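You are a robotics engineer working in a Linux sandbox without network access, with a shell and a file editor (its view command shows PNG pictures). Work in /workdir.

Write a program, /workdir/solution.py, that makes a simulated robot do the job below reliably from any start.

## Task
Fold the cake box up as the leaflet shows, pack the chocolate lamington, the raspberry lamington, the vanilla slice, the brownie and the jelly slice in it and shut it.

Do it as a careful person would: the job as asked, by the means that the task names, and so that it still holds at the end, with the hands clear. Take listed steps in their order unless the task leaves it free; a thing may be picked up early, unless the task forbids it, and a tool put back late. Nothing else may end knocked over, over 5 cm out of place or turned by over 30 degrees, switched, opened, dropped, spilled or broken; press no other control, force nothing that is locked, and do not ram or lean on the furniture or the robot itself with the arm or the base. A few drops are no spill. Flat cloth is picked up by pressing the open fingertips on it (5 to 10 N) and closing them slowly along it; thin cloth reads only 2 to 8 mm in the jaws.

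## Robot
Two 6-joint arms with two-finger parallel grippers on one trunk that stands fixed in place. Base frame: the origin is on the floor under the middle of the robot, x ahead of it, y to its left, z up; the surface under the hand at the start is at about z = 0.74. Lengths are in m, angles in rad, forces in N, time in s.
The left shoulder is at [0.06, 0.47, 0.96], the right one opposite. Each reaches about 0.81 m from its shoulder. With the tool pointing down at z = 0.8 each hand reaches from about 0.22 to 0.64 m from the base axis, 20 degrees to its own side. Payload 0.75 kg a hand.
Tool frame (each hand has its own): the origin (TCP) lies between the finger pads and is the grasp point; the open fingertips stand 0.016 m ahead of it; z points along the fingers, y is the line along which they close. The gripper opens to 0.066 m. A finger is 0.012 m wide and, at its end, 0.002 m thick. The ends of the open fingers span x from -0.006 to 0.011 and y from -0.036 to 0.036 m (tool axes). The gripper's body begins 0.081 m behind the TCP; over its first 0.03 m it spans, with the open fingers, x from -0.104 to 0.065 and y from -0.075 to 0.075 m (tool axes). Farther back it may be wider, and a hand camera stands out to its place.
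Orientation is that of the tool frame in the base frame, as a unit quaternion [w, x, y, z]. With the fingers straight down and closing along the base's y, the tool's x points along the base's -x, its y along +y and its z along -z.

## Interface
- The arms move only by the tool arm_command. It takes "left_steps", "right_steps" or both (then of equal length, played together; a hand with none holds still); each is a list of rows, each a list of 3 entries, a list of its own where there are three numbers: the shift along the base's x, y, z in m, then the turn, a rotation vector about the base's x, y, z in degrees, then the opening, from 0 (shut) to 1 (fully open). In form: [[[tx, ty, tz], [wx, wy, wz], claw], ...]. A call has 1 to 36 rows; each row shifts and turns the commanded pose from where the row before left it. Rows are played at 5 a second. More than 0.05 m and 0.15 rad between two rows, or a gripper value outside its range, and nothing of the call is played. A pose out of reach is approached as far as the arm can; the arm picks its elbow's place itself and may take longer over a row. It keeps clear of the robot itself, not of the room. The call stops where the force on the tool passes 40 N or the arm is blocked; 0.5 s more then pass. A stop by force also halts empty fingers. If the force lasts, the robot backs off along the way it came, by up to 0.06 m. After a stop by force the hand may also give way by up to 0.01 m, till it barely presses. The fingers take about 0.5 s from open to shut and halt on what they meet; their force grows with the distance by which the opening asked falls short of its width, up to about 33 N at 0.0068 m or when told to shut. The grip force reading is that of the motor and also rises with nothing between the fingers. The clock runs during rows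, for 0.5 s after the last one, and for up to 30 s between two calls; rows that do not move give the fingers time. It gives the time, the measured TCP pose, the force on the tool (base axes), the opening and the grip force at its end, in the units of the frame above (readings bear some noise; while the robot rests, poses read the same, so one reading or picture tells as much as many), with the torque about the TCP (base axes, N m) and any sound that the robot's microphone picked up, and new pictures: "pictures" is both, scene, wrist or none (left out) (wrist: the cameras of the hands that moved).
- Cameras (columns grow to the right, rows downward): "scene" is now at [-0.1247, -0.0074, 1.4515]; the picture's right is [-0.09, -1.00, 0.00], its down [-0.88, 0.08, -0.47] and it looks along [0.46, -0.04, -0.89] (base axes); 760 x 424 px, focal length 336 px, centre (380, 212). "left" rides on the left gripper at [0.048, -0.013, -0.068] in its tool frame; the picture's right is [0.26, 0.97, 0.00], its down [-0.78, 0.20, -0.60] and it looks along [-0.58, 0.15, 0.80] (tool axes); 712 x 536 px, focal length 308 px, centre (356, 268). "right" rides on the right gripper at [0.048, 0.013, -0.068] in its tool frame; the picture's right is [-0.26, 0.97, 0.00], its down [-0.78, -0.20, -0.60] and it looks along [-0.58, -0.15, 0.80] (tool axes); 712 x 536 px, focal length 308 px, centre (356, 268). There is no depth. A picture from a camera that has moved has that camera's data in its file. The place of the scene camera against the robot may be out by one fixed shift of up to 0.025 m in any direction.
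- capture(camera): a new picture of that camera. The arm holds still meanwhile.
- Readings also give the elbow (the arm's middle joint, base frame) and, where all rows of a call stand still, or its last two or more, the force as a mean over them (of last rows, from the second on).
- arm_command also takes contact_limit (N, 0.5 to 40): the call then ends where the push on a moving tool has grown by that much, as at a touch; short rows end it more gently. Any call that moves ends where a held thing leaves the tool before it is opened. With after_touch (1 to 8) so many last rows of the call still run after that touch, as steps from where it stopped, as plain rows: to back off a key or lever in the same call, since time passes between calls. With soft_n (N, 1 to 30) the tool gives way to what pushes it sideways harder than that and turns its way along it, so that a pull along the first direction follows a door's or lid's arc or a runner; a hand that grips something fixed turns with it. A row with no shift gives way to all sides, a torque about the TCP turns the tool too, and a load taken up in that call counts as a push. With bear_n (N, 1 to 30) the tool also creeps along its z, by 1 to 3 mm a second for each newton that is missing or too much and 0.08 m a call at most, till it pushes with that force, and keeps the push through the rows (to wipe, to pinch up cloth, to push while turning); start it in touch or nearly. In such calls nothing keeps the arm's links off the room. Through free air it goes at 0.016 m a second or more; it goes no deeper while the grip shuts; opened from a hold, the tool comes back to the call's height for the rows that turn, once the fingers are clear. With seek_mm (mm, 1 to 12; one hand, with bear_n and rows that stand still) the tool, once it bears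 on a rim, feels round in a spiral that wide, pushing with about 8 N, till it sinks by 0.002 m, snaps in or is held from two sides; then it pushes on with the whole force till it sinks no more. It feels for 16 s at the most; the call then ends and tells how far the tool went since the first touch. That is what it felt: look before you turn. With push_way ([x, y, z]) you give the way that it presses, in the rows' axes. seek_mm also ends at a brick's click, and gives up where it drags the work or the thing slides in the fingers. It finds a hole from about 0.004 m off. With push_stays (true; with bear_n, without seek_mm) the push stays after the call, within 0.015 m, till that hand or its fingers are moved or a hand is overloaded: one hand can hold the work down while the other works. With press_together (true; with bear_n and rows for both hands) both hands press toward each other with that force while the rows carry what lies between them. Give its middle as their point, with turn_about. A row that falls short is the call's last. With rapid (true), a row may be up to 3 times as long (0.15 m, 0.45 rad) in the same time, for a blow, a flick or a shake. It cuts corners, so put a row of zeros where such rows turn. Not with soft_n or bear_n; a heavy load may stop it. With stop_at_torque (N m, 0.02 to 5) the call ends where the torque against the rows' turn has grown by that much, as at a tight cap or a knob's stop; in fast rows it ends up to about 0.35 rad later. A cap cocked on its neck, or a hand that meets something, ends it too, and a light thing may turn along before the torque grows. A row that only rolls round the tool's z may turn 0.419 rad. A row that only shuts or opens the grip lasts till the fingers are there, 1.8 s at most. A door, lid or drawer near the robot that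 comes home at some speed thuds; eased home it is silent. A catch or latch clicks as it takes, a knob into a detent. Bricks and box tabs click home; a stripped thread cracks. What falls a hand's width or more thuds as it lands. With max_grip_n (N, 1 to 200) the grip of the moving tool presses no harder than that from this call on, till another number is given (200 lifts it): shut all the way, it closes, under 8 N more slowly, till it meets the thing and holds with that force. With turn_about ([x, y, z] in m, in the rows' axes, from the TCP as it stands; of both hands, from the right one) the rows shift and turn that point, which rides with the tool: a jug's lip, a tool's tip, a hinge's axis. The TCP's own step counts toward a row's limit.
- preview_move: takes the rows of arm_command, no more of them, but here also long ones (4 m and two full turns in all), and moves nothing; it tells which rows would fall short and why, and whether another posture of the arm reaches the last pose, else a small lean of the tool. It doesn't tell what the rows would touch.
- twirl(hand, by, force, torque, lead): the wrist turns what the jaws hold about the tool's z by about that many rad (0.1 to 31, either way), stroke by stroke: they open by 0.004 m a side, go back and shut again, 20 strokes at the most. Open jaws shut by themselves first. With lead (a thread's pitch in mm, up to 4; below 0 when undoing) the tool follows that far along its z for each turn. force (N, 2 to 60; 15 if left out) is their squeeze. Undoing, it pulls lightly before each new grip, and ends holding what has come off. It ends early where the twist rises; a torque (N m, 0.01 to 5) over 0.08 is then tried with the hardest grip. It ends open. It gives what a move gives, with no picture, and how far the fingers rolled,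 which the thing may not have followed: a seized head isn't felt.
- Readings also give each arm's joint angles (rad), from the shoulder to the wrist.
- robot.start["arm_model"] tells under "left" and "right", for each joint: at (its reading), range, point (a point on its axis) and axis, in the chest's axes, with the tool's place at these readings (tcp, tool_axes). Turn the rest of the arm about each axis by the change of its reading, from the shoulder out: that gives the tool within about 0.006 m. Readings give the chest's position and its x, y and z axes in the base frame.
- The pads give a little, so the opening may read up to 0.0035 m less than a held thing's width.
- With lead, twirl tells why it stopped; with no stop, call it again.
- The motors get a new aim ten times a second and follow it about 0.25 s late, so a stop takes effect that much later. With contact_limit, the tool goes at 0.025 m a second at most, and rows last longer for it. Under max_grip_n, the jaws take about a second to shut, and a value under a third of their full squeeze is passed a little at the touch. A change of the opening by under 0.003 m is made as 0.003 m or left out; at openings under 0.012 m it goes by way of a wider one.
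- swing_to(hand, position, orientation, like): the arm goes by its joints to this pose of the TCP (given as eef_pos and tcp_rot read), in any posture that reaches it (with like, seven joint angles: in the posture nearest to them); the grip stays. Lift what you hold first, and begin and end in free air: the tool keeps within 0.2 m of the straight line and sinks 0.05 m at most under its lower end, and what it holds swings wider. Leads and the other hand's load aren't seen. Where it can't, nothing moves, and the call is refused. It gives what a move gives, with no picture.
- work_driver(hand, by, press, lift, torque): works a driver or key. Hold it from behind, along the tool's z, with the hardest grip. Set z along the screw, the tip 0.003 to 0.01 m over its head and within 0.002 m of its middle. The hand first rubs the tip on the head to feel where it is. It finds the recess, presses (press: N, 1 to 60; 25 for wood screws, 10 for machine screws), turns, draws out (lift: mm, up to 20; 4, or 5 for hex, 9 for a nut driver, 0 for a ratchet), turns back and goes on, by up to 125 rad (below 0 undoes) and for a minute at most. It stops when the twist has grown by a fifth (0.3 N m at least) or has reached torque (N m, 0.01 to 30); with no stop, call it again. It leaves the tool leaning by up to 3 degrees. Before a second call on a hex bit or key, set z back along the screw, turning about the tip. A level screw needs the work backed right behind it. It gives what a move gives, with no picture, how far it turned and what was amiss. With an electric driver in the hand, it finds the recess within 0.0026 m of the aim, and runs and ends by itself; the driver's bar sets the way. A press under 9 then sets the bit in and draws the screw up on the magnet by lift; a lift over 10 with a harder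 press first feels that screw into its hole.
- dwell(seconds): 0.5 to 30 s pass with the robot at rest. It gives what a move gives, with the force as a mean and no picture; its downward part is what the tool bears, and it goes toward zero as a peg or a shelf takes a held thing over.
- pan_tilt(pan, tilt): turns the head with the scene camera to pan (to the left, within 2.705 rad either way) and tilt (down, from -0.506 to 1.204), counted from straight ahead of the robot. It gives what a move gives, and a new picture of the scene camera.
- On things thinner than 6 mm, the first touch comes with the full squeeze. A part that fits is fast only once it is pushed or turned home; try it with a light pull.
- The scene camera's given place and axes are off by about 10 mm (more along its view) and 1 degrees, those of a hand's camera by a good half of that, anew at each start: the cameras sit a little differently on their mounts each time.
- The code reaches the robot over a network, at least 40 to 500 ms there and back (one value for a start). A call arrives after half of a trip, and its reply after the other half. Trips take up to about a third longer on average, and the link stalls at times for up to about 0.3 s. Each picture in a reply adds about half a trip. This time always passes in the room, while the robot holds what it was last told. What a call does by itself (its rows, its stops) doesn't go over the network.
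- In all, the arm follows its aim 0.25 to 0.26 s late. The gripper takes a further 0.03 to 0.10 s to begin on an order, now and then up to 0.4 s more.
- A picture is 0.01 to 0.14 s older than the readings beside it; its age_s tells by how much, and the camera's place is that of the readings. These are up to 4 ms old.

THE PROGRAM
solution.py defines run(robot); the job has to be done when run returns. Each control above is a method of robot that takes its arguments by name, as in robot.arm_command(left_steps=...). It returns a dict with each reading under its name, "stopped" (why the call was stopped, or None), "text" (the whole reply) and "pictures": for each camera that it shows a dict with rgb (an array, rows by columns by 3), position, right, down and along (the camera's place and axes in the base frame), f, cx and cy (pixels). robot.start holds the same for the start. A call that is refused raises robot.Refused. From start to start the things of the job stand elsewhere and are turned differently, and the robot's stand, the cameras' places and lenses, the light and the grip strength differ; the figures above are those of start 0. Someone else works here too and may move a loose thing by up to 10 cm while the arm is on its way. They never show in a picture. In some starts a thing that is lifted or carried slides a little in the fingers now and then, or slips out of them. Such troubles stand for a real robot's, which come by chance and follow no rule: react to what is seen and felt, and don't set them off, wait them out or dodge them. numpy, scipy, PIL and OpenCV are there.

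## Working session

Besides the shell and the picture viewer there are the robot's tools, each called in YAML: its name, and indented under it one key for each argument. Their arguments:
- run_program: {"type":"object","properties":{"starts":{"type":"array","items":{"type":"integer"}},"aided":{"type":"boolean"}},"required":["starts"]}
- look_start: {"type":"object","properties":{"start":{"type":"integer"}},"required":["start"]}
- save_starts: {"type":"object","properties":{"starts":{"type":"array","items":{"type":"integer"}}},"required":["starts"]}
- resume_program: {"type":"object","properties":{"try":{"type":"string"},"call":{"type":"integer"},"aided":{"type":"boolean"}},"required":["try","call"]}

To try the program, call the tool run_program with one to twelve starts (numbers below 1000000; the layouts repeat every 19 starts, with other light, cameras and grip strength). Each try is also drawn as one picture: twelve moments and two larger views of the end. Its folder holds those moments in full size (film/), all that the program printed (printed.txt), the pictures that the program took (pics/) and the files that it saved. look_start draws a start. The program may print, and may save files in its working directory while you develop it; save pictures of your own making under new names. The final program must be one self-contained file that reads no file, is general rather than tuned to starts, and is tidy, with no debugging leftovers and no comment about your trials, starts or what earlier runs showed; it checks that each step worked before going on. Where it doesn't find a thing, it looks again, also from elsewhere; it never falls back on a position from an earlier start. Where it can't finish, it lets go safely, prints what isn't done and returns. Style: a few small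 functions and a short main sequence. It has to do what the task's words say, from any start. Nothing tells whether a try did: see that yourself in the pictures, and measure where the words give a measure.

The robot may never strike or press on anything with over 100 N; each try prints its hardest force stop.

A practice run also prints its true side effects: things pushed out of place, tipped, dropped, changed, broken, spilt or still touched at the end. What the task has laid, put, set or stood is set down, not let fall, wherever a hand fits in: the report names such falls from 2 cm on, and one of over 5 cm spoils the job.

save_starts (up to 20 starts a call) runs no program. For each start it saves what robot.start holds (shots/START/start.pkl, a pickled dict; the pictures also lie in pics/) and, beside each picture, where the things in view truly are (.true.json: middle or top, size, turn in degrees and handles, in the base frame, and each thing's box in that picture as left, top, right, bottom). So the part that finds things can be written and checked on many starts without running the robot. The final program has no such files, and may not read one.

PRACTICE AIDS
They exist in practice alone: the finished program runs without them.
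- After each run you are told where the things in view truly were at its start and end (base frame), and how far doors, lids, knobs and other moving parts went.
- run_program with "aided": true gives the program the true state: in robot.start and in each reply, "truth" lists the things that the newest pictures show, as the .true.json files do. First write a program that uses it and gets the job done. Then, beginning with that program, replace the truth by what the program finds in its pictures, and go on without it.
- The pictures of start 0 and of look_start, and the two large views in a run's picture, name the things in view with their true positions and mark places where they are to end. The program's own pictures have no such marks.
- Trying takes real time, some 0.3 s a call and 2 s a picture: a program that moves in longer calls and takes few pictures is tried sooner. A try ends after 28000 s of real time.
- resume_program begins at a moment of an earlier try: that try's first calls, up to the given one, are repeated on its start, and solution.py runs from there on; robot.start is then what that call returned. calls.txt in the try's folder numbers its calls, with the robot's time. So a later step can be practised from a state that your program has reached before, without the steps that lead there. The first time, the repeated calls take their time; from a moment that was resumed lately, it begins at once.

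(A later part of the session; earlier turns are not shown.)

```bash
cd /workdir; for s in 3009 3013 3018; do echo == $s; awk '/STEP crease_top/{f=1} /STEP fold_ear \(.right back/{f=0} f' runs/084_start$s/log.txt | cut -c1-2600; done
```

```text
== 3009
STEP crease_top () 248
arrange [406.8 358.8] -> [406.8 358.8] 2 [0]
 <250 s0.98 b5,-7 y-1> <251 l1.00 b6,-6 y-1 LID=0~-4>top  [260](1,-133,43 w3 g13 F-0,-0,0 b5,-6,0 y-1 LS=83 BW=0) [261](-0,-134,44 w3 g13 F4,-4,-0 b3,-8,0 y-0 FW=49 WT=14 IW=8) [262](0,-133,45 w4 g14 F5,-2,1 b3,-9,0 y-0 RS=79 WT=45 IW=10) [263](-2,-133,42 w3 g12 F3,-2,6 b3,-9,0 y-1 FW=46 WT=90 IW=8) [265](-2,-135,48 w3 g12 F-6,3,1 b-4,-13,1 y1 FW=51 WT=50 IW=1)judge 1037:51,46,5 661:50,26,1 609:52,11,10 995:50,54,-3
 <269 s0.98 l1.00 b5,-6 y-1 RS=79~80 LS=82~83 RFE=78~79 LFE=81~83 FW=50~51 WT=50~46 IW=1~5 LID=0~-4>
STEP lock_front () 269
arrange [398.3 350.8] -> [398.3 350.8] 4 [0]
 <271 s0.99 b5,-6 y-1 IW=1~5 LID=0~-4> <272 l1.00 b5,-6 y-1 WT=50~46 IW=1~5 LID=0~-4>lock  [275](-0,-168,104 w66 g0 F-4,2,-1 b5,-6,0 y-1 ) [276](3,-137,97 w66 g0 F6,-5,-1 b5,-6,0 y-1 FW=54 WT=66) [277](3,-119,93 w66 g0 F6,-4,-0 b5,-6,-1 y-1 LS=81 RFE=82 LFE=83 FW=63 WT=72 IW=3) [278](3,-101,89 w66 g0 F6,-4,-1 b6,1,-1 y-1 RFE=84 FW=69 WT=76) [279](3,-84,80 w65 g0 F-7,2,2 b5,7,-1 y-1 RFE=96 LFE=93 FW=78) [280](3,-66,70 w66 g0 F-5,3,3 b6,15,-1 y-1 RFE=106 LFE=102 FW=84 IW=5) [281](3,-49,65 w66 g0 F-6,3,3 b7,29,-1 y-1 ) [282](3,-37,45 w60 g0 F-3,3,4 b6,29,-1 y-1 RS=90 LS=89 RFE=116 LFE=113 FW=91 WT=83 IW=10) [283](4,-33,55 w60 g0 F3,-3,-3 b8,55,0 y-1 RS=85 LS=84 RFE=84 LFE=84 FW=58 WT=58 IW=1) [284](-1,-39,40 w60 g0 F1,-2,3 b8,58,0 y-1 RFE=82 LFE=82 FW=51) [285](1,-35,50 w60 g0 F0,-1,-3 b10,60,0 y0 ) [286](-2,-41,38 w60 g0 F2,-1,2 b10,60,0 y0 ) [287](-3,-47,31 w54 g0 F1,-0,2 b10,60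,0 y0 ) [288](-4,-53,25 w44 g0 F1,-2,2 b10,60,0 y0 ) [289](-5,-59,19 w34 g0 F1,-1,1 b10,60,0 y0 ) [290](-4,-65,15 w23 g8 F4,-1,5 b10,57,0 y0 RFE=78 FW=31 WT=56) [291](0,-76,22 w18 g18 F4,0,8 b14,45,0 y0 RS=83 FW=40 WT=58) [294](-1,-79,22 w18 g22 F0,1,8 b13,43,0 y0 ) [296](-2,-79,23 w18 g22 F-1,-0,7 b13,42,0 y0 ) [298](-2,-79,23 w17 g22 F-1,1,8 b13,42,0 y0 ) [300](-2,-79,23 w17 g22 F-0,0,8 b13,42,0 y0 ) [302](-2,-79,23 w17 g22 F-0,1,8 b13,42,0 y0 ) [304](-2,-80,23 w17 g22 F-1,1,8 b13,41,0 y0 ) [306](-2,-80,23 w17 g22 F0,0,9 b13,41,0 y0 ) [308](-2,-80,23 w17 g22 F-1,1,9 b13,40,0 y0 FW=42) [310](-2,-80,23 w17 g22 F-2,-0,8 b13,40,0 y0 ) [312](-3,-80,23 w17 g22 F-3,2,8 b13,40,0 y0 ) [314](-3,-80,23 w17 g22 F-3,1,9 b13,40,0 y0 ) [316](-3,-80,23 w18 g21 F-2,1,8 b13,39,0 y0 )rock  [317](-1,-79,27 w18 g22 F-1,4,18 b15,38,0 y0 RS=81 LS=82 RFE=80 FW=51)rock  [318](1,-79,29 w18 g22 F-2,4,19 b17,35,0 y0 FW=57)rock  [319](3,-79,32 w18 g22 F-0,3,16 b18,33,0 y0 RFE=82 FW=61 WT=60)rock  [320](4,-80,33 w17 g22 F-3,5,20 b20,29,0 y0 LS=80 LFE=84 FW=65)judge 861:53,52,58 716:106,71,107 856:53,64,84 982:51,38,24 955:53,49,8
 <327 s0.99 l0.99 b8,-6 y-0 RS=80~77 LS=80~83 RFE=79~79 LFE=81~83 FW=51~51 WT=56~38 IW=1~24 LID=0~-4>
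STEP lock_front () 327
arrange [405.7 390.9] -> [405.7 390.9] 4 [0]
 <329 s0.99 b8,-5 y-0 WT=56~38 IW=1~24 LID=0~-4> <330 l0.99 b8,-5 y-0 WT=56~36 IW=1~25 LID=0~-4>lock  [334](1,-161,102 w66 g0 F4,-3,-0 b8,-5,0 y-0 RFE=79 LFE=81 FW=51 WT=56) [335](3,-130,94 w66 g0 F6,-4,-3 b10,-0,-1 y-0 RS=79 FW=58 WT=67) [336](1,-113,91 w66 g0 F7,-4,-1 b11,7,-1 y-0 LFE=83 FW=62 WT=71 IW=3) [337](1,-97,87 w66 g0 F6,-3,-1 b10,8,0 y-0 LFE=85 FW=72 WT=75) [338](0,-81,78 w66 g0 F-6,2,4 b10,14,-1 y-0 LFE=95 FW=79 IW=4) [339](0,-65,69 w66 g0 F-6,2,2 b10,23,-1 y-0 RS=81 LFE=104 FW=85) [340](1,-48,63 w66 g0 F-5,2,2 b10,37,-1 y-0 ) [341](0,-38,46 w63 g1 F-3,3,7 b10,38,-1 y-0 RS=90 LS=90 LFE=114 FW=91 WT=84 IW=10) [342](-1,-34,55 w60 g0 F1,-1,-4 b10,39,0 y-0 RS=88 LS=87 LFE=93 FW=85 IW=6) [343](2,-38,43 w61 g1 F1,1,6 b10,38,-1 y-0 RS=90 LS=90 LFE=89 FW=83 WT=92 IW=12) [344](-1,-36,50 w60 g0 F0,-1,-3 b8,38,0 y-0 WT=89 IW=7) [345](2,-40,41 w61 g1 F2,1,8 b9,37,-1 y-0 WT=92 IW=15) [346](-0,-44,32 w53 g0 F4,0,7 b6,31,-1 y-0 WT=84 IW=38) [347](-3,-51,27 w44 g2 F2,0,6 b5,22,-1 y-0 FW=86 IW=47) [348](-3,-57,22 w32 g1 F1,1,6 b3,18,-1 y-0 FW=88 WT=96) [349](-3,-63,16 w23 g5 F1,1,8 b3,16,-1 y-0 IW=63) [350](-1,-71,16 w23 g22 F2,3,12 b4,9,-1 y-0 ) [353](-4,-78,14 w20 g20 F3,-1,7 b2,2,-1 y-0 WT=84 IW=81) [355](-6,-79,14 w18 g20 F2,-2,6 b1,3,-1 y-0 WT=80 IW=88) [357](-6,-79,13 w15 g20 F0,-0,9 b0,4,-1 y-0 WT=73 IW=98) [359](-7,-79,13 w8 g22 F1,-1,2 b1,6,0 y-0 FW=90 WT=72 IW=108)rock  [360](-6,-81,13 w12 g22 F2,-1,10 b1,6,-1 y-0 WT=77 IW=104)rock  [361](-6,-82,13 w16 g22 F3,-4,5 b1,7,0 y-0 WT=79 IW=101)  [362] heard: click, click
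rock  [362](-6,-83,15 w20 g22 F-1,-2,7 b1,7,1 y-0 )press  [375](-6,-73,56 w66 g0 F1,1,23 b-0,10,0 y-0 WT=91 IW=88)judge 944:
 <378 s0.98 l1.00 b7,-5 y-0 RFE=79~90 WT=91~79 IW=88~101 LID=0~-4>
== 3013
STEP crease_top () 234
arrange [404.4 360.4] -> [404.4 360.4] 1 [0]
 <236 s0.98 b-3,8 y1 BW=-0~3 LID=0~-4> <237 l0.99 b-3,8 y1 BW=-0~4 LID=0~-4>top  [244](1,-129,43 w2 g15 F-3,4,1 b-3,9,0 y1 LS=84 LFE=82 BW=0) [245](-2,-131,43 w4 g14 F6,-4,2 b-6,8,0 y1 LS=82 WT=16 IW=7) [246](-1,-131,44 w4 g15 F5,-2,0 b-6,8,0 y1 LFE=81 WT=48) [247](-4,-132,38 w3 g12 F3,-2,6 b-7,9,0 y-1 FW=42 WT=94) [249](-0,-130,49 w2 g13 F-3,2,2 b-8,5,2 y1 FW=50 WT=49 IW=1)judge 1215:52,47,0 1184:53,36,10 831:54,10,10 1191:51,50,-2
 <253 s0.98 l0.99 b-3,9 y0 RS=79~81 LS=81~82 RFE=79~80 LFE=80~81 FW=50~52 WT=49~47 BW=-0~4 LID=0~-4>
STEP lock_front () 253
arrange [400.3 357.1] -> [400.3 357.1] 2 [0]
 <255 s0.98 b-3,9 y0 LID=0~-4> <256 l0.99 b-3,9 y0 LID=0~-4>lock  [259](1,-169,105 w66 g0 F-2,-0,-0 b-3,9,0 y0 ) [260](2,-134,97 w66 g0 F5,-3,-1 b-3,11,0 y1 LS=80 FW=55 WT=66) [261](1,-117,92 w65 g0 F6,-3,-1 b-3,12,0 y1 RS=78 LFE=83 FW=62 WT=72 IW=2) [262](1,-99,89 w65 g0 F5,-3,-1 b-3,19,-1 y1 LFE=84 FW=69 WT=75) [263](1,-83,81 w65 g0 F-4,1,2 b-3,25,-1 y0 LFE=91 FW=76 IW=4) [264](1,-66,71 w65 g0 F-3,2,4 b-4,32,-1 y1 RS=80 LFE=102 FW=84) [265](1,-47,65 w66 g0 F-4,2,3 b-3,50,0 y1 ) [266](-0,-36,46 w62 g1 F-2,3,5 b-5,49,-1 y0 RS=89 LS=89 LFE=110 FW=89 WT=84 IW=9) [267](0,-34,56 w59 g0 F1,-1,-4 b-5,53,-1 y0 RS=87 LS=87 LFE=89 FW=84 WT=82 IW=5) [268](1,-38,43 w59 g1 F2,1,6 b-6,51,-1 y0 RS=90 LS=90 WT=92 IW=12) [269](-3,-35,48 w62 g0 F0,-1,-3 b-9,52,-1 y0 WT=90 IW=6) [270](1,-41,42 w59 g1 F0,2,6 b-5,45,-1 y0 WT=93 IW=12) [271](-1,-44,34 w54 g1 F3,-0,7 b-7,41,-1 y0 WT=88 IW=28) [272](-4,-50,29 w44 g1 F1,2,7 b-8,37,0 y0 FW=86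 WT=84 IW=45) [273](-4,-56,23 w34 g1 F1,1,5 b-10,34,-1 y0 FW=88 WT=97 IW=47) [274](-3,-62,20 w21 g8 F2,3,12 b-10,32,-1 y0 IW=62) [275](-1,-69,20 w21 g33 F1,5,18 b-8,25,-1 y1 ) [278](-7,-78,15 w14 g23 F1,-1,3 b-11,20,-1 y0 FW=90 WT=70 IW=102) [280](-8,-78,15 w8 g33 F1,0,1 b-12,22,0 y0 IW=108)rock  [281](-8,-79,14 w11 g33 F4,-3,9 b-12,22,-1 y0 WT=79 IW=102)  [282] heard: click, click
rock  [282](-8,-81,13 w17 g34 F5,-4,5 b-13,22,0 y0 )press  [294](-8,-75,56 w66 g0 F3,-0,25 b-13,22,0 y0 WT=91 IW=88)judge 1266:
 <297 s0.97 l0.99 b-4,8 y1 RFE=79~90 WT=92~79 IW=88~101 LID=0~-4>
== 3018
STEP crease_top () 239
arrange [427.9 326.4] -> [385. 360.] 0 [0]
 <241 s0.96 b13,5 y-0 LBE=-7~-3 FW=48~53 WT=1~-2 IW=1~-2 LID=0~-4> <242 l0.99 b13,5 y-0 LBE=-7~-3 FW=48~53 WT=1~-3 IW=1~-2 LID=0~-4>shove  [249](38,46,33 w2 g33 F1,-1,1 b-41,29,1 y13 RS=89 LS=86 RFE=86 LFE=83 BW=-0) <252 s0.98 b11,2 y-0 LBE=-7~-3 FW=48~53 WT=1~-2 IW=1~-2 LID=0~-4> <253 l0.97 b11,2 y-0 LBE=-7~-3 FW=48~53 WT=1~-3 IW=1~-3 BW=-0~4 LID=0~-5>arranged [-0.8  0.7  0.   0.  -0.   0.1]
 <255 s0.97 b10,2 y-1 LBE=-7~-3 FW=48~53 WT=1~-3 IW=1~-3 BW=-0~4 LID=0~-5> <256 l0.98 b11,1 y-0 FW=48~53 WT=1~-3 BW=-0~4 LID=0~-5>top  [265](0,-127,45 w3 g14 F-3,4,-0 b10,3,0 y-0 RS=83 RFE=81) [266](1,-130,48 w3 g16 F4,-4,0 b10,-4,0 y1 RS=81 FW=57 WT=13 IW=6) [267](0,-129,50 w4 g14 F5,-1,0 b10,-7,0 y-0 LS=84 RFE=83 FW=62 WT=36 IW=9) [268](1,-132,48 w3 g12 F2,-3,9 b11,-11,0 y-0 FW=59 WT=78 IW=7) [270](0,-130,56 w3 g12 F-4,3,-0 b6,-5,4 y2 RFE=80 FW=54 WT=44 IW=1)judge 1035:52,45,1 746:52,26,2 685:58,5,4 996:51,50,-3
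 <274 s0.99 l0.99 b11,0 y1 RS=80~80 LS=83~85 RFE=80~80 LFE=82~81 LBE=-7~-4 FW=52~52 WT=44~45 BW=-0~4 LID=0~-5>
STEP lock_front () 274
arrange [379.1 356.4] -> [379.1 356.4] 1 [0]
 <276 s0.99 b11,1 y1 BW=-0~4 LID=0~-5> <277 l0.99 b11,1 y1 BW=-0~4 LID=0~-5>lock  [281](-0,-170,104 w66 g0 F3,-1,-1 b11,1,0 y1 FW=52) [282](2,-138,97 w66 g0 F5,-3,-2 b14,3,0 y1 RS=79 FW=56 WT=61 IW=3) [283](1,-119,92 w66 g0 F6,-3,-1 b14,3,0 y1 LS=82 FW=66 WT=65) [284](-0,-101,89 w66 g0 F7,-3,-1 b14,6,0 y1 LFE=87 FW=76 WT=67) [285](-1,-85,80 w66 g0 F-5,2,3 b13,13,-1 y1 LFE=92 FW=83 IW=5) [286](0,-67,70 w66 g0 F-5,2,3 b14,22,-1 y1 LFE=100 FW=89) [287](-0,-48,64 w66 g0 F-5,2,3 b13,38,-1 y1 RS=82) [288](-0,-41,47 w61 g0 F-2,-1,11 b13,38,-1 y1 RS=86 LS=86 LFE=104 FW=91 IW=23) [289](-1,-34,56 w61 g0 F3,-3,-3 b12,44,0 y1 LFE=91 FW=87 WT=72 IW=13) [290](2,-38,41 w62 g2 F1,1,6 b12,44,-1 y1 RS=88 LS=88 LFE=89 FW=84 WT=82 IW=24) [291](-2,-36,51 w61 g0 F-0,-1,-2 b10,44,0 y1 WT=78 IW=16) [292](-2,-40,38 w61 g0 F3,-0,5 b8,42,-1 y-0 WT=87 IW=22) [293](-3,-44,29 w54 g1 F1,-1,6 b7,36,-1 y-0 RS=90 LS=90 FW=86 WT=89 IW=33) [294](-4,-49,24 w44 g0 F2,-1,3 b6,29,0 y-0 FW=88 WT=94 IW=37) [295](-5,-58,17 w32 g3 F-0,-1,0 b4,24,0 y-0 WT=97 IW=50)  [296] stopped in row 2 (left hand): the held thing left the tool; the commanded pose is now the measured one
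 [297](-4,-63,16 w22 g12 F-2,1,17 b5,23,-1 y1 IW=64) [298](-0,-69,16 w21 g33 F-2,5,18 b8,18,-1 y1 WT=93 IW=69) [301](-5,-77,12 w9 g21 F1,0,4 b4,15,0 y1 FW=90 WT=72 IW=108)  [302] heard: click, click
rock  [302](-5,-79,11 w11 g33 F3,-2,13 b4,15,-1 y1 WT=80 IW=101)press  [317](-7,-71,54 w66 g2 F8,-4,24 b4,16,-1 y1 WT=90 IW=89)judge 1134:
 <320 s0.98 l0.99 b11,1 y0 RFE=80~90 LBE=-7~-4 WT=90~79 IW=89~101 BW=-0~4 LID=0~-5>
```

```bash
cd /workdir && awk '/STEP tip_over/{f=1} f' runs/084_start3010/log.txt | cut -c1-2200
```

```text
STEP tip_over ('front wall', 87, 25) 169
arrange [408.5 335.2] -> [408.5 335.2] -8 [0]
 <171 s0.98 b-3,2 y0> <172 l0.96 b-2,2 y0>tip  [176](-99,-85,46 w3 g26 F3,-1,6 b-3,3,0 y1 LS=81 LFE=75) [177](-100,-96,48 w2 g27 F0,2,-2 b-13,2,17 y2 LS=89 LFE=74 FW=9 BW=-3)push 20  [180](-99,-87,44 w2 g26 F1,3,28 b-10,0,0 y0 FW=1 BW=-0) [181](-101,-114,43 w2 g26 F-4,9,27 b-16,-12,29 y4 LS=87 FW=18 BW=-3) [182](-104,-131,32 w3 g26 F-0,3,15 b-17,-35,70 y5 LS=81 LFE=78 FW=46) [183](-102,-141,23 w2 g26 F1,0,12 b-14,-62,88 y5 LS=82 RFE=82 LFE=85 FW=66) [184](-104,-145,8 w2 g26 F-0,1,16 b-15,-98,97 y8 RFE=92 LFE=93 FW=91 BW=-0) [186](-101,-86,44 w2 g26 F0,-1,2 b-11,6,13 y0 LS=88 RFE=78 LFE=85 FW=49 BW=-3)judge 1003:50 987:49 985:49 675:1
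 <190 s0.98 l0.97 b-3,2 y0 RS=75~76 LS=82~82 RFE=78~78 LFE=80~81 FW=49~50 LID=0~-4>
STEP square ('right side',) 190
 <192 s0.98 b-3,2 y1 LID=0~-4> <193 l0.98 b-4,3 y1 LID=0~-5>judge 1060:87
 <202 s0.98 l0.93 b-4,3 y0 RS=85~87 LS=82~80 RFE=83~81 LFE=80~80 FW=48~50 BW=0~4 LID=0~-5>
STEP crease_top () 202
arrange [402.8 337.8] -> [402.8 337.8] -8 [0]
 <204 s0.99 b-4,2 y-0 BW=0~4 LID=0~-5> <205 l0.97 b-3,2 y0 BW=0~4 LID=0~-5>top  [212](0,-129,43 w2 g14 F6,-6,-0 b-4,4,0 y0 RS=85 LS=82 RFE=83 LFE=80 BW=0) [213](1,-132,46 w3 g16 F5,-3,0 b-4,-2,0 y1 RS=83 FW=54 WT=13 IW=6) [214](1,-131,47 w4 g14 F3,-1,2 b-4,-3,0 y0 FW=55 WT=41 IW=9) [215](-2,-133,42 w3 g12 F0,-1,7 b-4,-2,0 y-1 LS=80 RFE=80 FW=47 WT=88 IW=7) [217](-2,-131,51 w3 g13 F-5,2,0 b-9,-2,3 y1 RS=81 FW=52 WT=47 IW=1)judge 1076:52,44,4 733:51,24,0 682:53,9,8 1030:51,53,-4
 <221 s0.98 l0.99 b-5,1 y1 RS=81~83 LS=79~79 RFE=80~81 LFE=80~79 FW=51~52 WT=47~44 IW=1~4 LID=0~-5>
STEP lock_front () 221
arrange [397.4 336.5] -> [397.4 336.5] -8 [0]
 <223 s0.98 b-4,1 y1 IW=1~5 LID=0~-5> <224 l1.00 b-4,1 y1 IW=1~4 BW=0~4 LID=0~-5>lock  [228](1,-169,106 w66 g0 F-4,3,-0 b-4,1,0 y1 ) [229](3,-136,98 w66 g0 F5,-4,-2 b-4,2,0 y1 FW=56 WT=65) [230](3,-118,94 w66 g0 F7,-2,-1 b-4,2,-1 y1 LS=78 RFE=83 LFE=82 FW=64 WT=70 IW=3) [231](1,-100,90 w66 g0 F6,-3,-1 b-4,6,0 y1 RFE=86 LFE=87 FW=73 WT=73) [232](1,-84,80 w66 g0 F-7,2,4 b-5,14,-1 y1 RFE=93 LFE=96 FW=79 IW=5) [233](1,-67,71 w66 g0 F-4,1,3 b-5,23,-1 y1 LS=80 RFE=101 LFE=104 FW=84) [234](1,-49,64 w66 g0 F-4,1,3 b-4,36,-1 y1 RFE=103 LFE=106 FW=86) [235](1,-39,47 w62 g1 F-3,2,5 b-5,37,-1 y1 RS=88 LS=89 RFE=110 LFE=114 FW=91 WT=81 IW=10) [236](1,-36,58 w59 g0 F1,-1,-4 b-6,38,-1 y1 LS=86 RFE=89 LFE=95 FW=86 IW=5) [237](-1,-41,42 w59 g1 F2,2,4 b-9,37,-1 y1 LS=90 LFE=92 FW=84 WT=93 IW=11) [238](-2,-38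,51 w62 g0 F2,-1,-3 b-9,59,0 y1 RS=85 LS=82 RFE=85 LFE=83 FW=58 WT=55 IW=0) [239](-2,-43,40 w59 g0 F2,-0,2 b-8,60,0 y1 LFE=81 FW=52) [240](-3,-50,31 w53 g0 F2,-0,3 b-8,60,0 y1 ) [241](-3,-57,27 w43 g0 F0,-1,3 b-8,60,0 y1 ) [242](-3,-62,21 w34 g0 F2,-1,1 b-8,60,0 y1 ) [243](-3,-69,17 w22 g0 F3,-1,3 b-8,58,0 y1 RFE=80 FW=37) [244](-0,-73,20 w20 g24 F-1,4,18 b-8,54,0 y2 FW=41 WT=60) [247](-0,-72,23 w17 g26 F-3,1,9 b-8,54,0 y2 RS=83 FW=46 WT=55) [249](1,-70,27 w14 g27 F-4,3,11 b-7,52,0 y2 RFE=81 FW=52) [251](3,-70,29 w12 g26 F-1,1,10 b-7,52,0 y2 LS=80 FW=54) [253](3,-69,31 w10 g26 F-2,1,8 b-7,53,0 y2 RS=81 WT=51)  [254] stopped in row 4 (left hand): the force on the tool passed its limit at 47 N (the readings are from after the stop); the
rock  [254](5,-72,32 w13 g26 F-3,2,7 b-7,52,0 y3 WT=56)rock  [255](10,-71,36 w12 g26 F-1,3,14 b-3,47,0 y4 LS=78 RFE=83 FW=64)rock  [256](13,-71,39 w11 g25 F-1,3,11 b0,42,0 y4 RFE=85 LFE=85 FW=72)rock  [257](15,-71,40 w11 g26 F-1,3,13 b2,38,0 y4 FW=76)press  [271](-22,-52,15 w66 g1 F2,-1,9 b41,94,0 y-24 RFE=79 LFE=80 FW=0 WT=70 IW=5)press  [278](-29,-49,8 w66 g1 F2,-1,5 b42,91,0 y-27 WT=72)judge 661:43,49,57 599:88,73,107 656:66,62,81 704:39,41,27 439:40,44,4
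 <281 s0.94 l0.78 b-3,29 y-0 RS=80~78 LS=78~78 RFE=79~81 LFE=80~79 FW=19~39 WT=55~41 IW=1~27 BW=-0~6 LID=0~-4>
STEP lock_front () 281
arrange [436.9 392. ] -> [385. 360.] 0 [0]
 <283 s0.94 b-3,26 y-0 FW=19~38 WT=55~41 IW=1~27 BW=-0~6 LID=0~-4> <284 l0.95 b-3,23 y0 FW=19~36 WT=55~42 IW=1~28 BW=-0~6 LID=0~-4>shove  [291](51,-7,34 w2 g26 F2,1,7 b-41,-40,0 y35 RS=89 FW=16 WT=55 IW=1) <294 s0.94 b-1,14 y0 RS=85~80 RFE=78~85 LFE=79~76 FW=16~35 WT=55~42 IW=1~29 BW=-0~6 LID=0~-4> <295 l0.95 b-1,14 y1 RS=85~80 RFE=78~85 LFE=79~75 FW=16~34 WT=55~42 IW=1~29 BW=-0~6 LID=0~-4>arranged [-1.  14.1  0.   0.   0.  -0.8]
 <297 s0.94 b-1,13 y1 RS=85~80 RFE=78~86 LFE=79~74 FW=16~33 WT=55~42 IW=1~30 BW=-0~6 LID=0~-4> <298 l0.92 b-2,13 y1 RS=85~80 RFE=78~86 LFE=79~74 FW=16~33 WT=55~42 IW=1~30 BW=-0~6 LID=0~-4>shove  [303](91,-14,33 w2 g26 F-6,1,4 b-4,-1,0 y1 ) <306 s0.94 b-2,12 y0 RS=85~80 RFE=78~86 LFE=79~74 FW=16~32 WT=55~42 IW=1~31 BW=-0~6 LID=0~-4> <307 l0.92 b-3,12 y1 RS=85~80 RFE=78~86 LFE=79~73 FW=16~32 WT=55~42 IW=1~31 BW=-0~6 LID=0~-4>arranged [-1.5  1.8  0.   0.   0.  -0.6]
 <309 s0.96 b-3,12 y0 RS=85~80 RFE=78~87 LFE=79~73 FW=16~32 WT=55~43 IW=1~31 BW=-0~6 LID=0~-4> <310 l0.89 b-3,13 y0 RS=85~80 RFE=78~88 LFE=79~73 FW=16~32 WT=55~45 IW=1~29 BW=-0~6 LID=0~-4>lock  [313](0,-179,89 w66 g0 F-1,-0,-1 b-3,13,0 y0 RS=85) [314](2,-146,85 w66 g0 F5,-2,-2 b-3,13,0 y0 ) [315](1,-127,83 w66 g0 F6,-2,-2 b-3,13,0 y0 ) [316](-1,-106,83 w66 g0 F6,-3,-2 b-3,13,0 y0 ) [317](-0,-88,76 w66 g0 F-5,2,0 b-3,13,0 y0 ) [318](-0,-68,69 w66 g0 F-5,3,-0 b-3,13,0 y0 ) [319](-2,-50,63 w66 g0 F-4,3,1 b-3,13,0 y0 ) [320](-4,-41,44 w62 g0 F-3,1,2 b-3,13,0 y0 ) [321](-1,-36,57 w59 g0 F-0,0,-5 b-3,13,0 y0 ) [322](-5,-41,40 w59 g0 F-1,-0,2 b-3,13,0 y0 ) [323](-3,-37,52 w62 g0 F-1,-0,-5 b-3,13,0 y0 ) [324](-3,-45,39 w59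 g0 F1,0,2 b-3,13,0 y0 ) [325](-5,-50,32 w53 g0 F1,-0,3 b-3,13,0 y0 ) [326](-5,-55,26 w44 g0 F1,-1,2 b-3,13,0 y0 ) [327](-5,-63,22 w34 g0 F2,-1,1 b-3,13,0 y0 ) [328](-5,-70,17 w22 g0 F1,-1,1 b-3,13,0 y0 ) [329](-8,-78,13 w9 g0 F3,-2,1 b-3,13,0 y0 )judge 718:35,49,56 662:82,73,107 640:42,63,84 664:38,53,38 895:24,37,21
 <337 s0.98 l0.95 b-4,6 y0 RS=85~82 LS=78~79 RFE=78~85 LFE=79~72 FW=16~24 WT=55~37 IW=1~21 BW=-0~5 LID=0~-5>
STEP lock_front () 337
arrange [385.2 368.2] -> [385.2 368.2] -0 [0]
 <339 s0.98 b-4,5 y1 RFE=78~85 LFE=79~73 FW=16~23 WT=55~38 IW=1~21 BW=-0~5 LID=0~-5> <340 l0.93 b-4,5 y1 RFE=78~84 LFE=79~73 FW=16~22 WT=55~39 IW=1~19 BW=-0~5 LID=0~-5>lock  [344](-2,-207,81 w66 g0 F2,-1,1 b-4,5,0 y1 ) [345](1,-168,77 w66 g0 F7,-3,-2 b-0,34,-1 y1 ) [346](-1,-144,78 w66 g0 F5,-4,-3 b-0,56,0 y1 ) [347](-0,-121,78 w66 g0 F5,-3,-2 b0,80,0 y1 ) [348](-2,-96,72 w66 g0 F-5,2,0 b-0,105,0 y-0 FW=13 WT=57) [349](-2,-73,68 w66 g0 F-5,2,1 b-1,127,0 y-0 ) [350](-1,-50,64 w66 g0 F-3,2,1 b0,147,-1 y-0 FW=16) [351](-5,-41,43 w62 g0 F-4,3,1 b-1,162,0 y-0 FW=12) [352](-2,-35,56 w59 g0 F2,-1,-3 b-1,163,0 y-0 FW=14 WT=55) [353](-1,-42,40 w59 g0 F1,1,2 b-1,163,0 y-0 ) [354](-0,-36,53 w62 g0 F3,-2,-3 b-1,163,-1 y-0 ) [355](-2,-43,39 w59 g0 F-1,-0,2 b-1,163,0 y-0 ) [356](-6,-48,30 w53 g0 F1,-1,2 b-1,163,0 y-0 ) [357](-6,-54,24 w44 g0 F1,-1,1 b-1,163,0 y-0 ) [358](-6,-61,19 w34 g0 F1,-1,2 b-1,163,0 y-0 ) [359](-8,-69,15 w22 g0 F2,-1,-0 b-1,163,0 y-0 ) [360](-8,-78,13 w10 g0 F1,-2,1 b-1,163,0 y-0 )judge 592:45,51,57 579:91,72,107 624:71,63,84 656:39,44,29 772:20,37,21
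 <368 s0.97 l0.93 b-5,10 y0 RS=85~83 LS=78~80 RFE=78~87 LFE=79~71 FW=15~20 WT=55~37 IW=2~21 BW=-0~5 LID=0~-5>
STEP lock_front () 368
arrange [390.7 521.5] -> [385. 360.] 0 [0]
 <370 s0.97 b-5,3 y0 RFE=78~86 LFE=79~72 FW=15~19 WT=55~37 IW=2~20 BW=-0~5 LID=0~-6> <371 l0.96 b-5,3 y1 RFE=78~86 LFE=79~72 FW=15~19 WT=55~37 IW=2~20 BW=-0~5 LID=0~-6>shove  [378](88,-162,37 w2 g26 F-6,0,2 b-8,-161,0 y2 RS=89) <381 s0.99 b-5,2 y0 RFE=78~85 LFE=79~73 FW=15~18 WT=55~37 IW=1~20 BW=-0~5 LID=0~-6> <382 l0.96 b-5,2 y0 RFE=78~85 LFE=79~73 FW=15~18 WT=55~37 IW=1~20 BW=-0~5 LID=0~-6>arranged [-1.   5.5  0.   0.  -0.  -0.2]
 <384 s0.98 b-5,2 y0 RFE=78~85 LFE=79~74 WT=55~37 IW=1~21 BW=-0~5 LID=0~-6> <385 l0.96 b-5,2 y0 RFE=78~85 LFE=79~74 WT=55~37 IW=1~20 BW=-0~5 LID=0~-6>lock  [389](0,-214,78 w66 g0 F0,-0,1 b-5,2,0 y0 RS=85) [390](1,-175,75 w66 g0 F5,-3,-3 b-3,28,0 y0 ) [391](2,-150,77 w66 g0 F6,-4,-3 b-3,51,-1 y0 ) [392](1,-125,78 w66 g0 F5,-3,-3 b-3,75,0 y0 ) [393](-0,-99,72 w66 g0 F-4,1,1 b-3,102,0 y0 ) [394](0,-74,69 w66 g0 F-5,2,1 b-3,124,0 y0 WT=56) [395](1,-49,64 w66 g0 F-2,1,1 b-2,146,0 y0 FW=16) [396](-3,-41,44 w62 g0 F-5,2,1 b-3,161,0 y0 FW=11) [397](-1,-37,55 w60 g0 F-0,0,-4 b-3,162,0 y0 FW=14 WT=55) [398](-1,-44,42 w60 g0 F-1,1,3 b-3,162,0 y0 ) [399](-1,-39,52 w60 g0 F1,-1,-4 b-3,162,0 y0 ) [400](-3,-46,39 w60 g0 F1,-1,2 b-3,162,0 y0 ) [401](-5,-50,31 w54 g0 F2,-2,2 b-3,162,0 y0 ) [402](-5,-55,26 w44 g0 F1,-1,2 b-3,162,0 y0 ) [403](-5,-62,22 w33 g0 F2,-1,2 b-3,162,0 y0 ) [404](-5,-70,18 w22 g0 F1,-1,2 b-3,162,0 y0 ) [405](-8,-79,14 w10 g0 F2,-2,-0 b-3,162,0 y0 )judge 585:54,53,59 590:89,72,107 663:68,64,85 563:52,45,30 775:13,30,15
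 <413 s0.98 l0.91 b-6,2 y1 RS=85~85 LS=78~78 RFE=78~84 LFE=79~79 FW=14~13 WT=55~30 IW=2~15 BW=-0~5 LID=0~-6>
```

```bash
cd /workdir; for r in 070 077; do for d in runs/${r}_start*; do echo $d $(tail -1 $d/printed.txt | cut -c1-60); done; done; ls runs/084_start3018/pics | awk 'NR>60' | tr '\n' ' ' | cut -c1-1500; python3 - <<'E'
import cv2,glob,numpy as np
fs=sorted(glob.glob('/workdir/runs/084_start3018/see_*_right.jpg'))
print(fs[-6:])
ims=[cv2.imread(f) for f in (fs[-1],fs[-4])]
fs=sorted(glob.glob('/workdir/runs/084_start3009/see_*_right.jpg'))
ims+=[cv2.imread(f) for f in (fs[-1],fs[-4])]
cv2.imwrite('/tmp/e.png',np.vstack([np.hstack(ims[:2]),np.hstack(ims[2:])]))
E
```

```text
runs/070_start13 RS=90 LS=90 RFE=90 LFE=90 RBE=90 LBE=90 FW=90 WT=88 IW=91 BW
runs/070_start2 RS=90 LS=90 RFE=90 LFE=90 RBE=90 LBE=90 FW=90 WT=86 IW=94 BW
runs/070_start38 real 17 cpu 1 calls 10
runs/070_start39 RS=90 LS=90 RFE=90 LFE=90 RBE=90 LBE=90 FW=90 WT=91 IW=88 BW
runs/070_start42 RS=89 LS=89 RFE=90 LFE=90 RBE=90 LBE=89 FW=90 WT=89 IW=90 BW
runs/070_start43 RS=90 LS=90 RFE=90 LFE=90 RBE=90 LBE=90 FW=90 WT=90 IW=89 BW
runs/070_start44 RS=89 LS=89 RFE=90 LFE=90 RBE=90 LBE=89 FW=90 WT=89 IW=90 BW
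runs/070_start45 RS=89 LS=89 RFE=90 LFE=90 RBE=90 LBE=90 FW=90 WT=84 IW=95 BW
runs/070_start46 RS=90 LS=90 RFE=90 LFE=90 RBE=90 LBE=89 FW=90 WT=91 IW=88 BW
runs/070_start49 RS=85 LS=84 RFE=84 LFE=83 FW=53 WT=41 IW=63 real 682 cpu 18
runs/070_start54 RS=90 LS=90 RFE=90 LFE=90 RBE=90 LBE=90 FW=90 WT=88 IW=92 BW
runs/070_start55 RS=90 LS=89 RFE=90 LFE=90 RBE=85 LBE=83 FW=90 WT=92 IW=88 BW
runs/077_start1024 RS=90 LS=90 RFE=90 LFE=90 RBE=90 LBE=89 FW=90 WT=85 IW=94 BW
runs/077_start1030 RS=77 LS=77 RFE=79 LFE=78 RBE=-7 FW=40 WT=52 real 674 cpu 21
runs/077_start1037 RS=89 LS=89 RFE=90 LFE=90 RBE=90 LBE=89 FW=90 WT=91 IW=88 BW
runs/077_start1042 RS=89 LS=89 RFE=90 LFE=90 RBE=90 LBE=90 FW=90 WT=89 IW=90 BW
runs/077_start1052 RS=89 LS=89 RFE=90 LFE=90 RBE=90 LBE=90 FW=90 WT=89 IW=90 BW
runs/077_start1062 RS=89 LS=89 RFE=90 LFE=90 RBE=89 LBE=89 FW=90 WT=91 IW=89 BW
runs/077_start1064 RS=90 LS=90 RFE=90 LFE=90 RBE=90 LBE=90 FW=90 WT=85 IW=94 BW
runs/077_start1072 RS=90 LS=90 RFE=90 LFE=90 RBE=90 LBE=89 FW=90 WT=90 IW=89 BW
runs/077_start1096 RS=89 LS=89 RFE=90 LFE=90 RBE=90 LBE=89 FW=90 WT=90 IW=89 BW
runs/077_start38 RS=89 LS=89 RFE=90 LFE=90 RBE=90 LBE=90 FW=90 WT=89 IW=90 BW
runs/077_start49 RS=89 LS=89 RFE=90 LFE=90 RBE=90 LBE=90 FW=90 WT=90 IW=90 BW
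runs/077_start55 RS=89 LS=89 RFE=90 LFE=90 RBE=89 LBE=89 FW=90 WT=90 IW=89 BW
130_left.json 130_left.png 132_scene.json 132_scene.png 133_left.json 133_left.png 138_left.json 138_left.png 158_scene.json 158_scene.png 159_left.json 159_left.png 161_scene.json 161_scene.png 162_left.json 162_left.png 176_scene.json 176_scene.png 177_left.json 177_left.png 179_scene.json 179_scene.png 180_left.json 180_left.png 195_scene.json 195_scene.png 196_left.json 196_left.png 198_scene.json 198_scene.png 199_left.json 199_left.png 215_scene.json 215_scene.png 216_left.json 216_left.png 218_scene.json 218_scene.png 219_left.json 219_left.png 233_scene.json 233_scene.png 234_left.json 234_left.png 236_scene.json 236_scene.png 237_left.json 237_left.png 256_scene.json 256_scene.png 257_left.json 257_left.png 259_scene.json 259_scene.png 260_left.json 260_left.png 267_scene.json 267_scene.png 268_left.json 268_left.png 270_scene.json 270_scene.png 271_left.json 271_left.png 281_scene.json 281_scene.png 282_left.json 282_left.png 284_scene.json 284_scene.png 285_left.json 285_left.png 303_scene.json 303_scene.png 304_left.json 304_left.png 306_scene.json 306_scene.png 307_left.json 307_left.png 350_scene.json 350_scene.png 351_left.json 351_left.png 354_scene.json 354_scene.png 355_left.json 355_left.png 369_scene.json 369_scene.png 370_left.json 370_left.png 372_scene.json 372_scene.png 373_left.json 373_left.png 387_scene.json 387_scene.png 388_left.json 388_left.png 390_scene.json 390_scene.png 391_left.json 391_left.png 409_scene.json 409_scene.png 410_left.json 410
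['/workdir/runs/084_start3018/see_683_right.jpg', '/workdir/runs/084_start3018/see_688_right.jpg', '/workdir/runs/084_start3018/see_693_right.jpg', '/workdir/runs/084_start3018/see_709_right.jpg', '/workdir/runs/084_start3018/see_716_right.jpg', '/workdir/runs/084_start3018/see_728_right.jpg']
```

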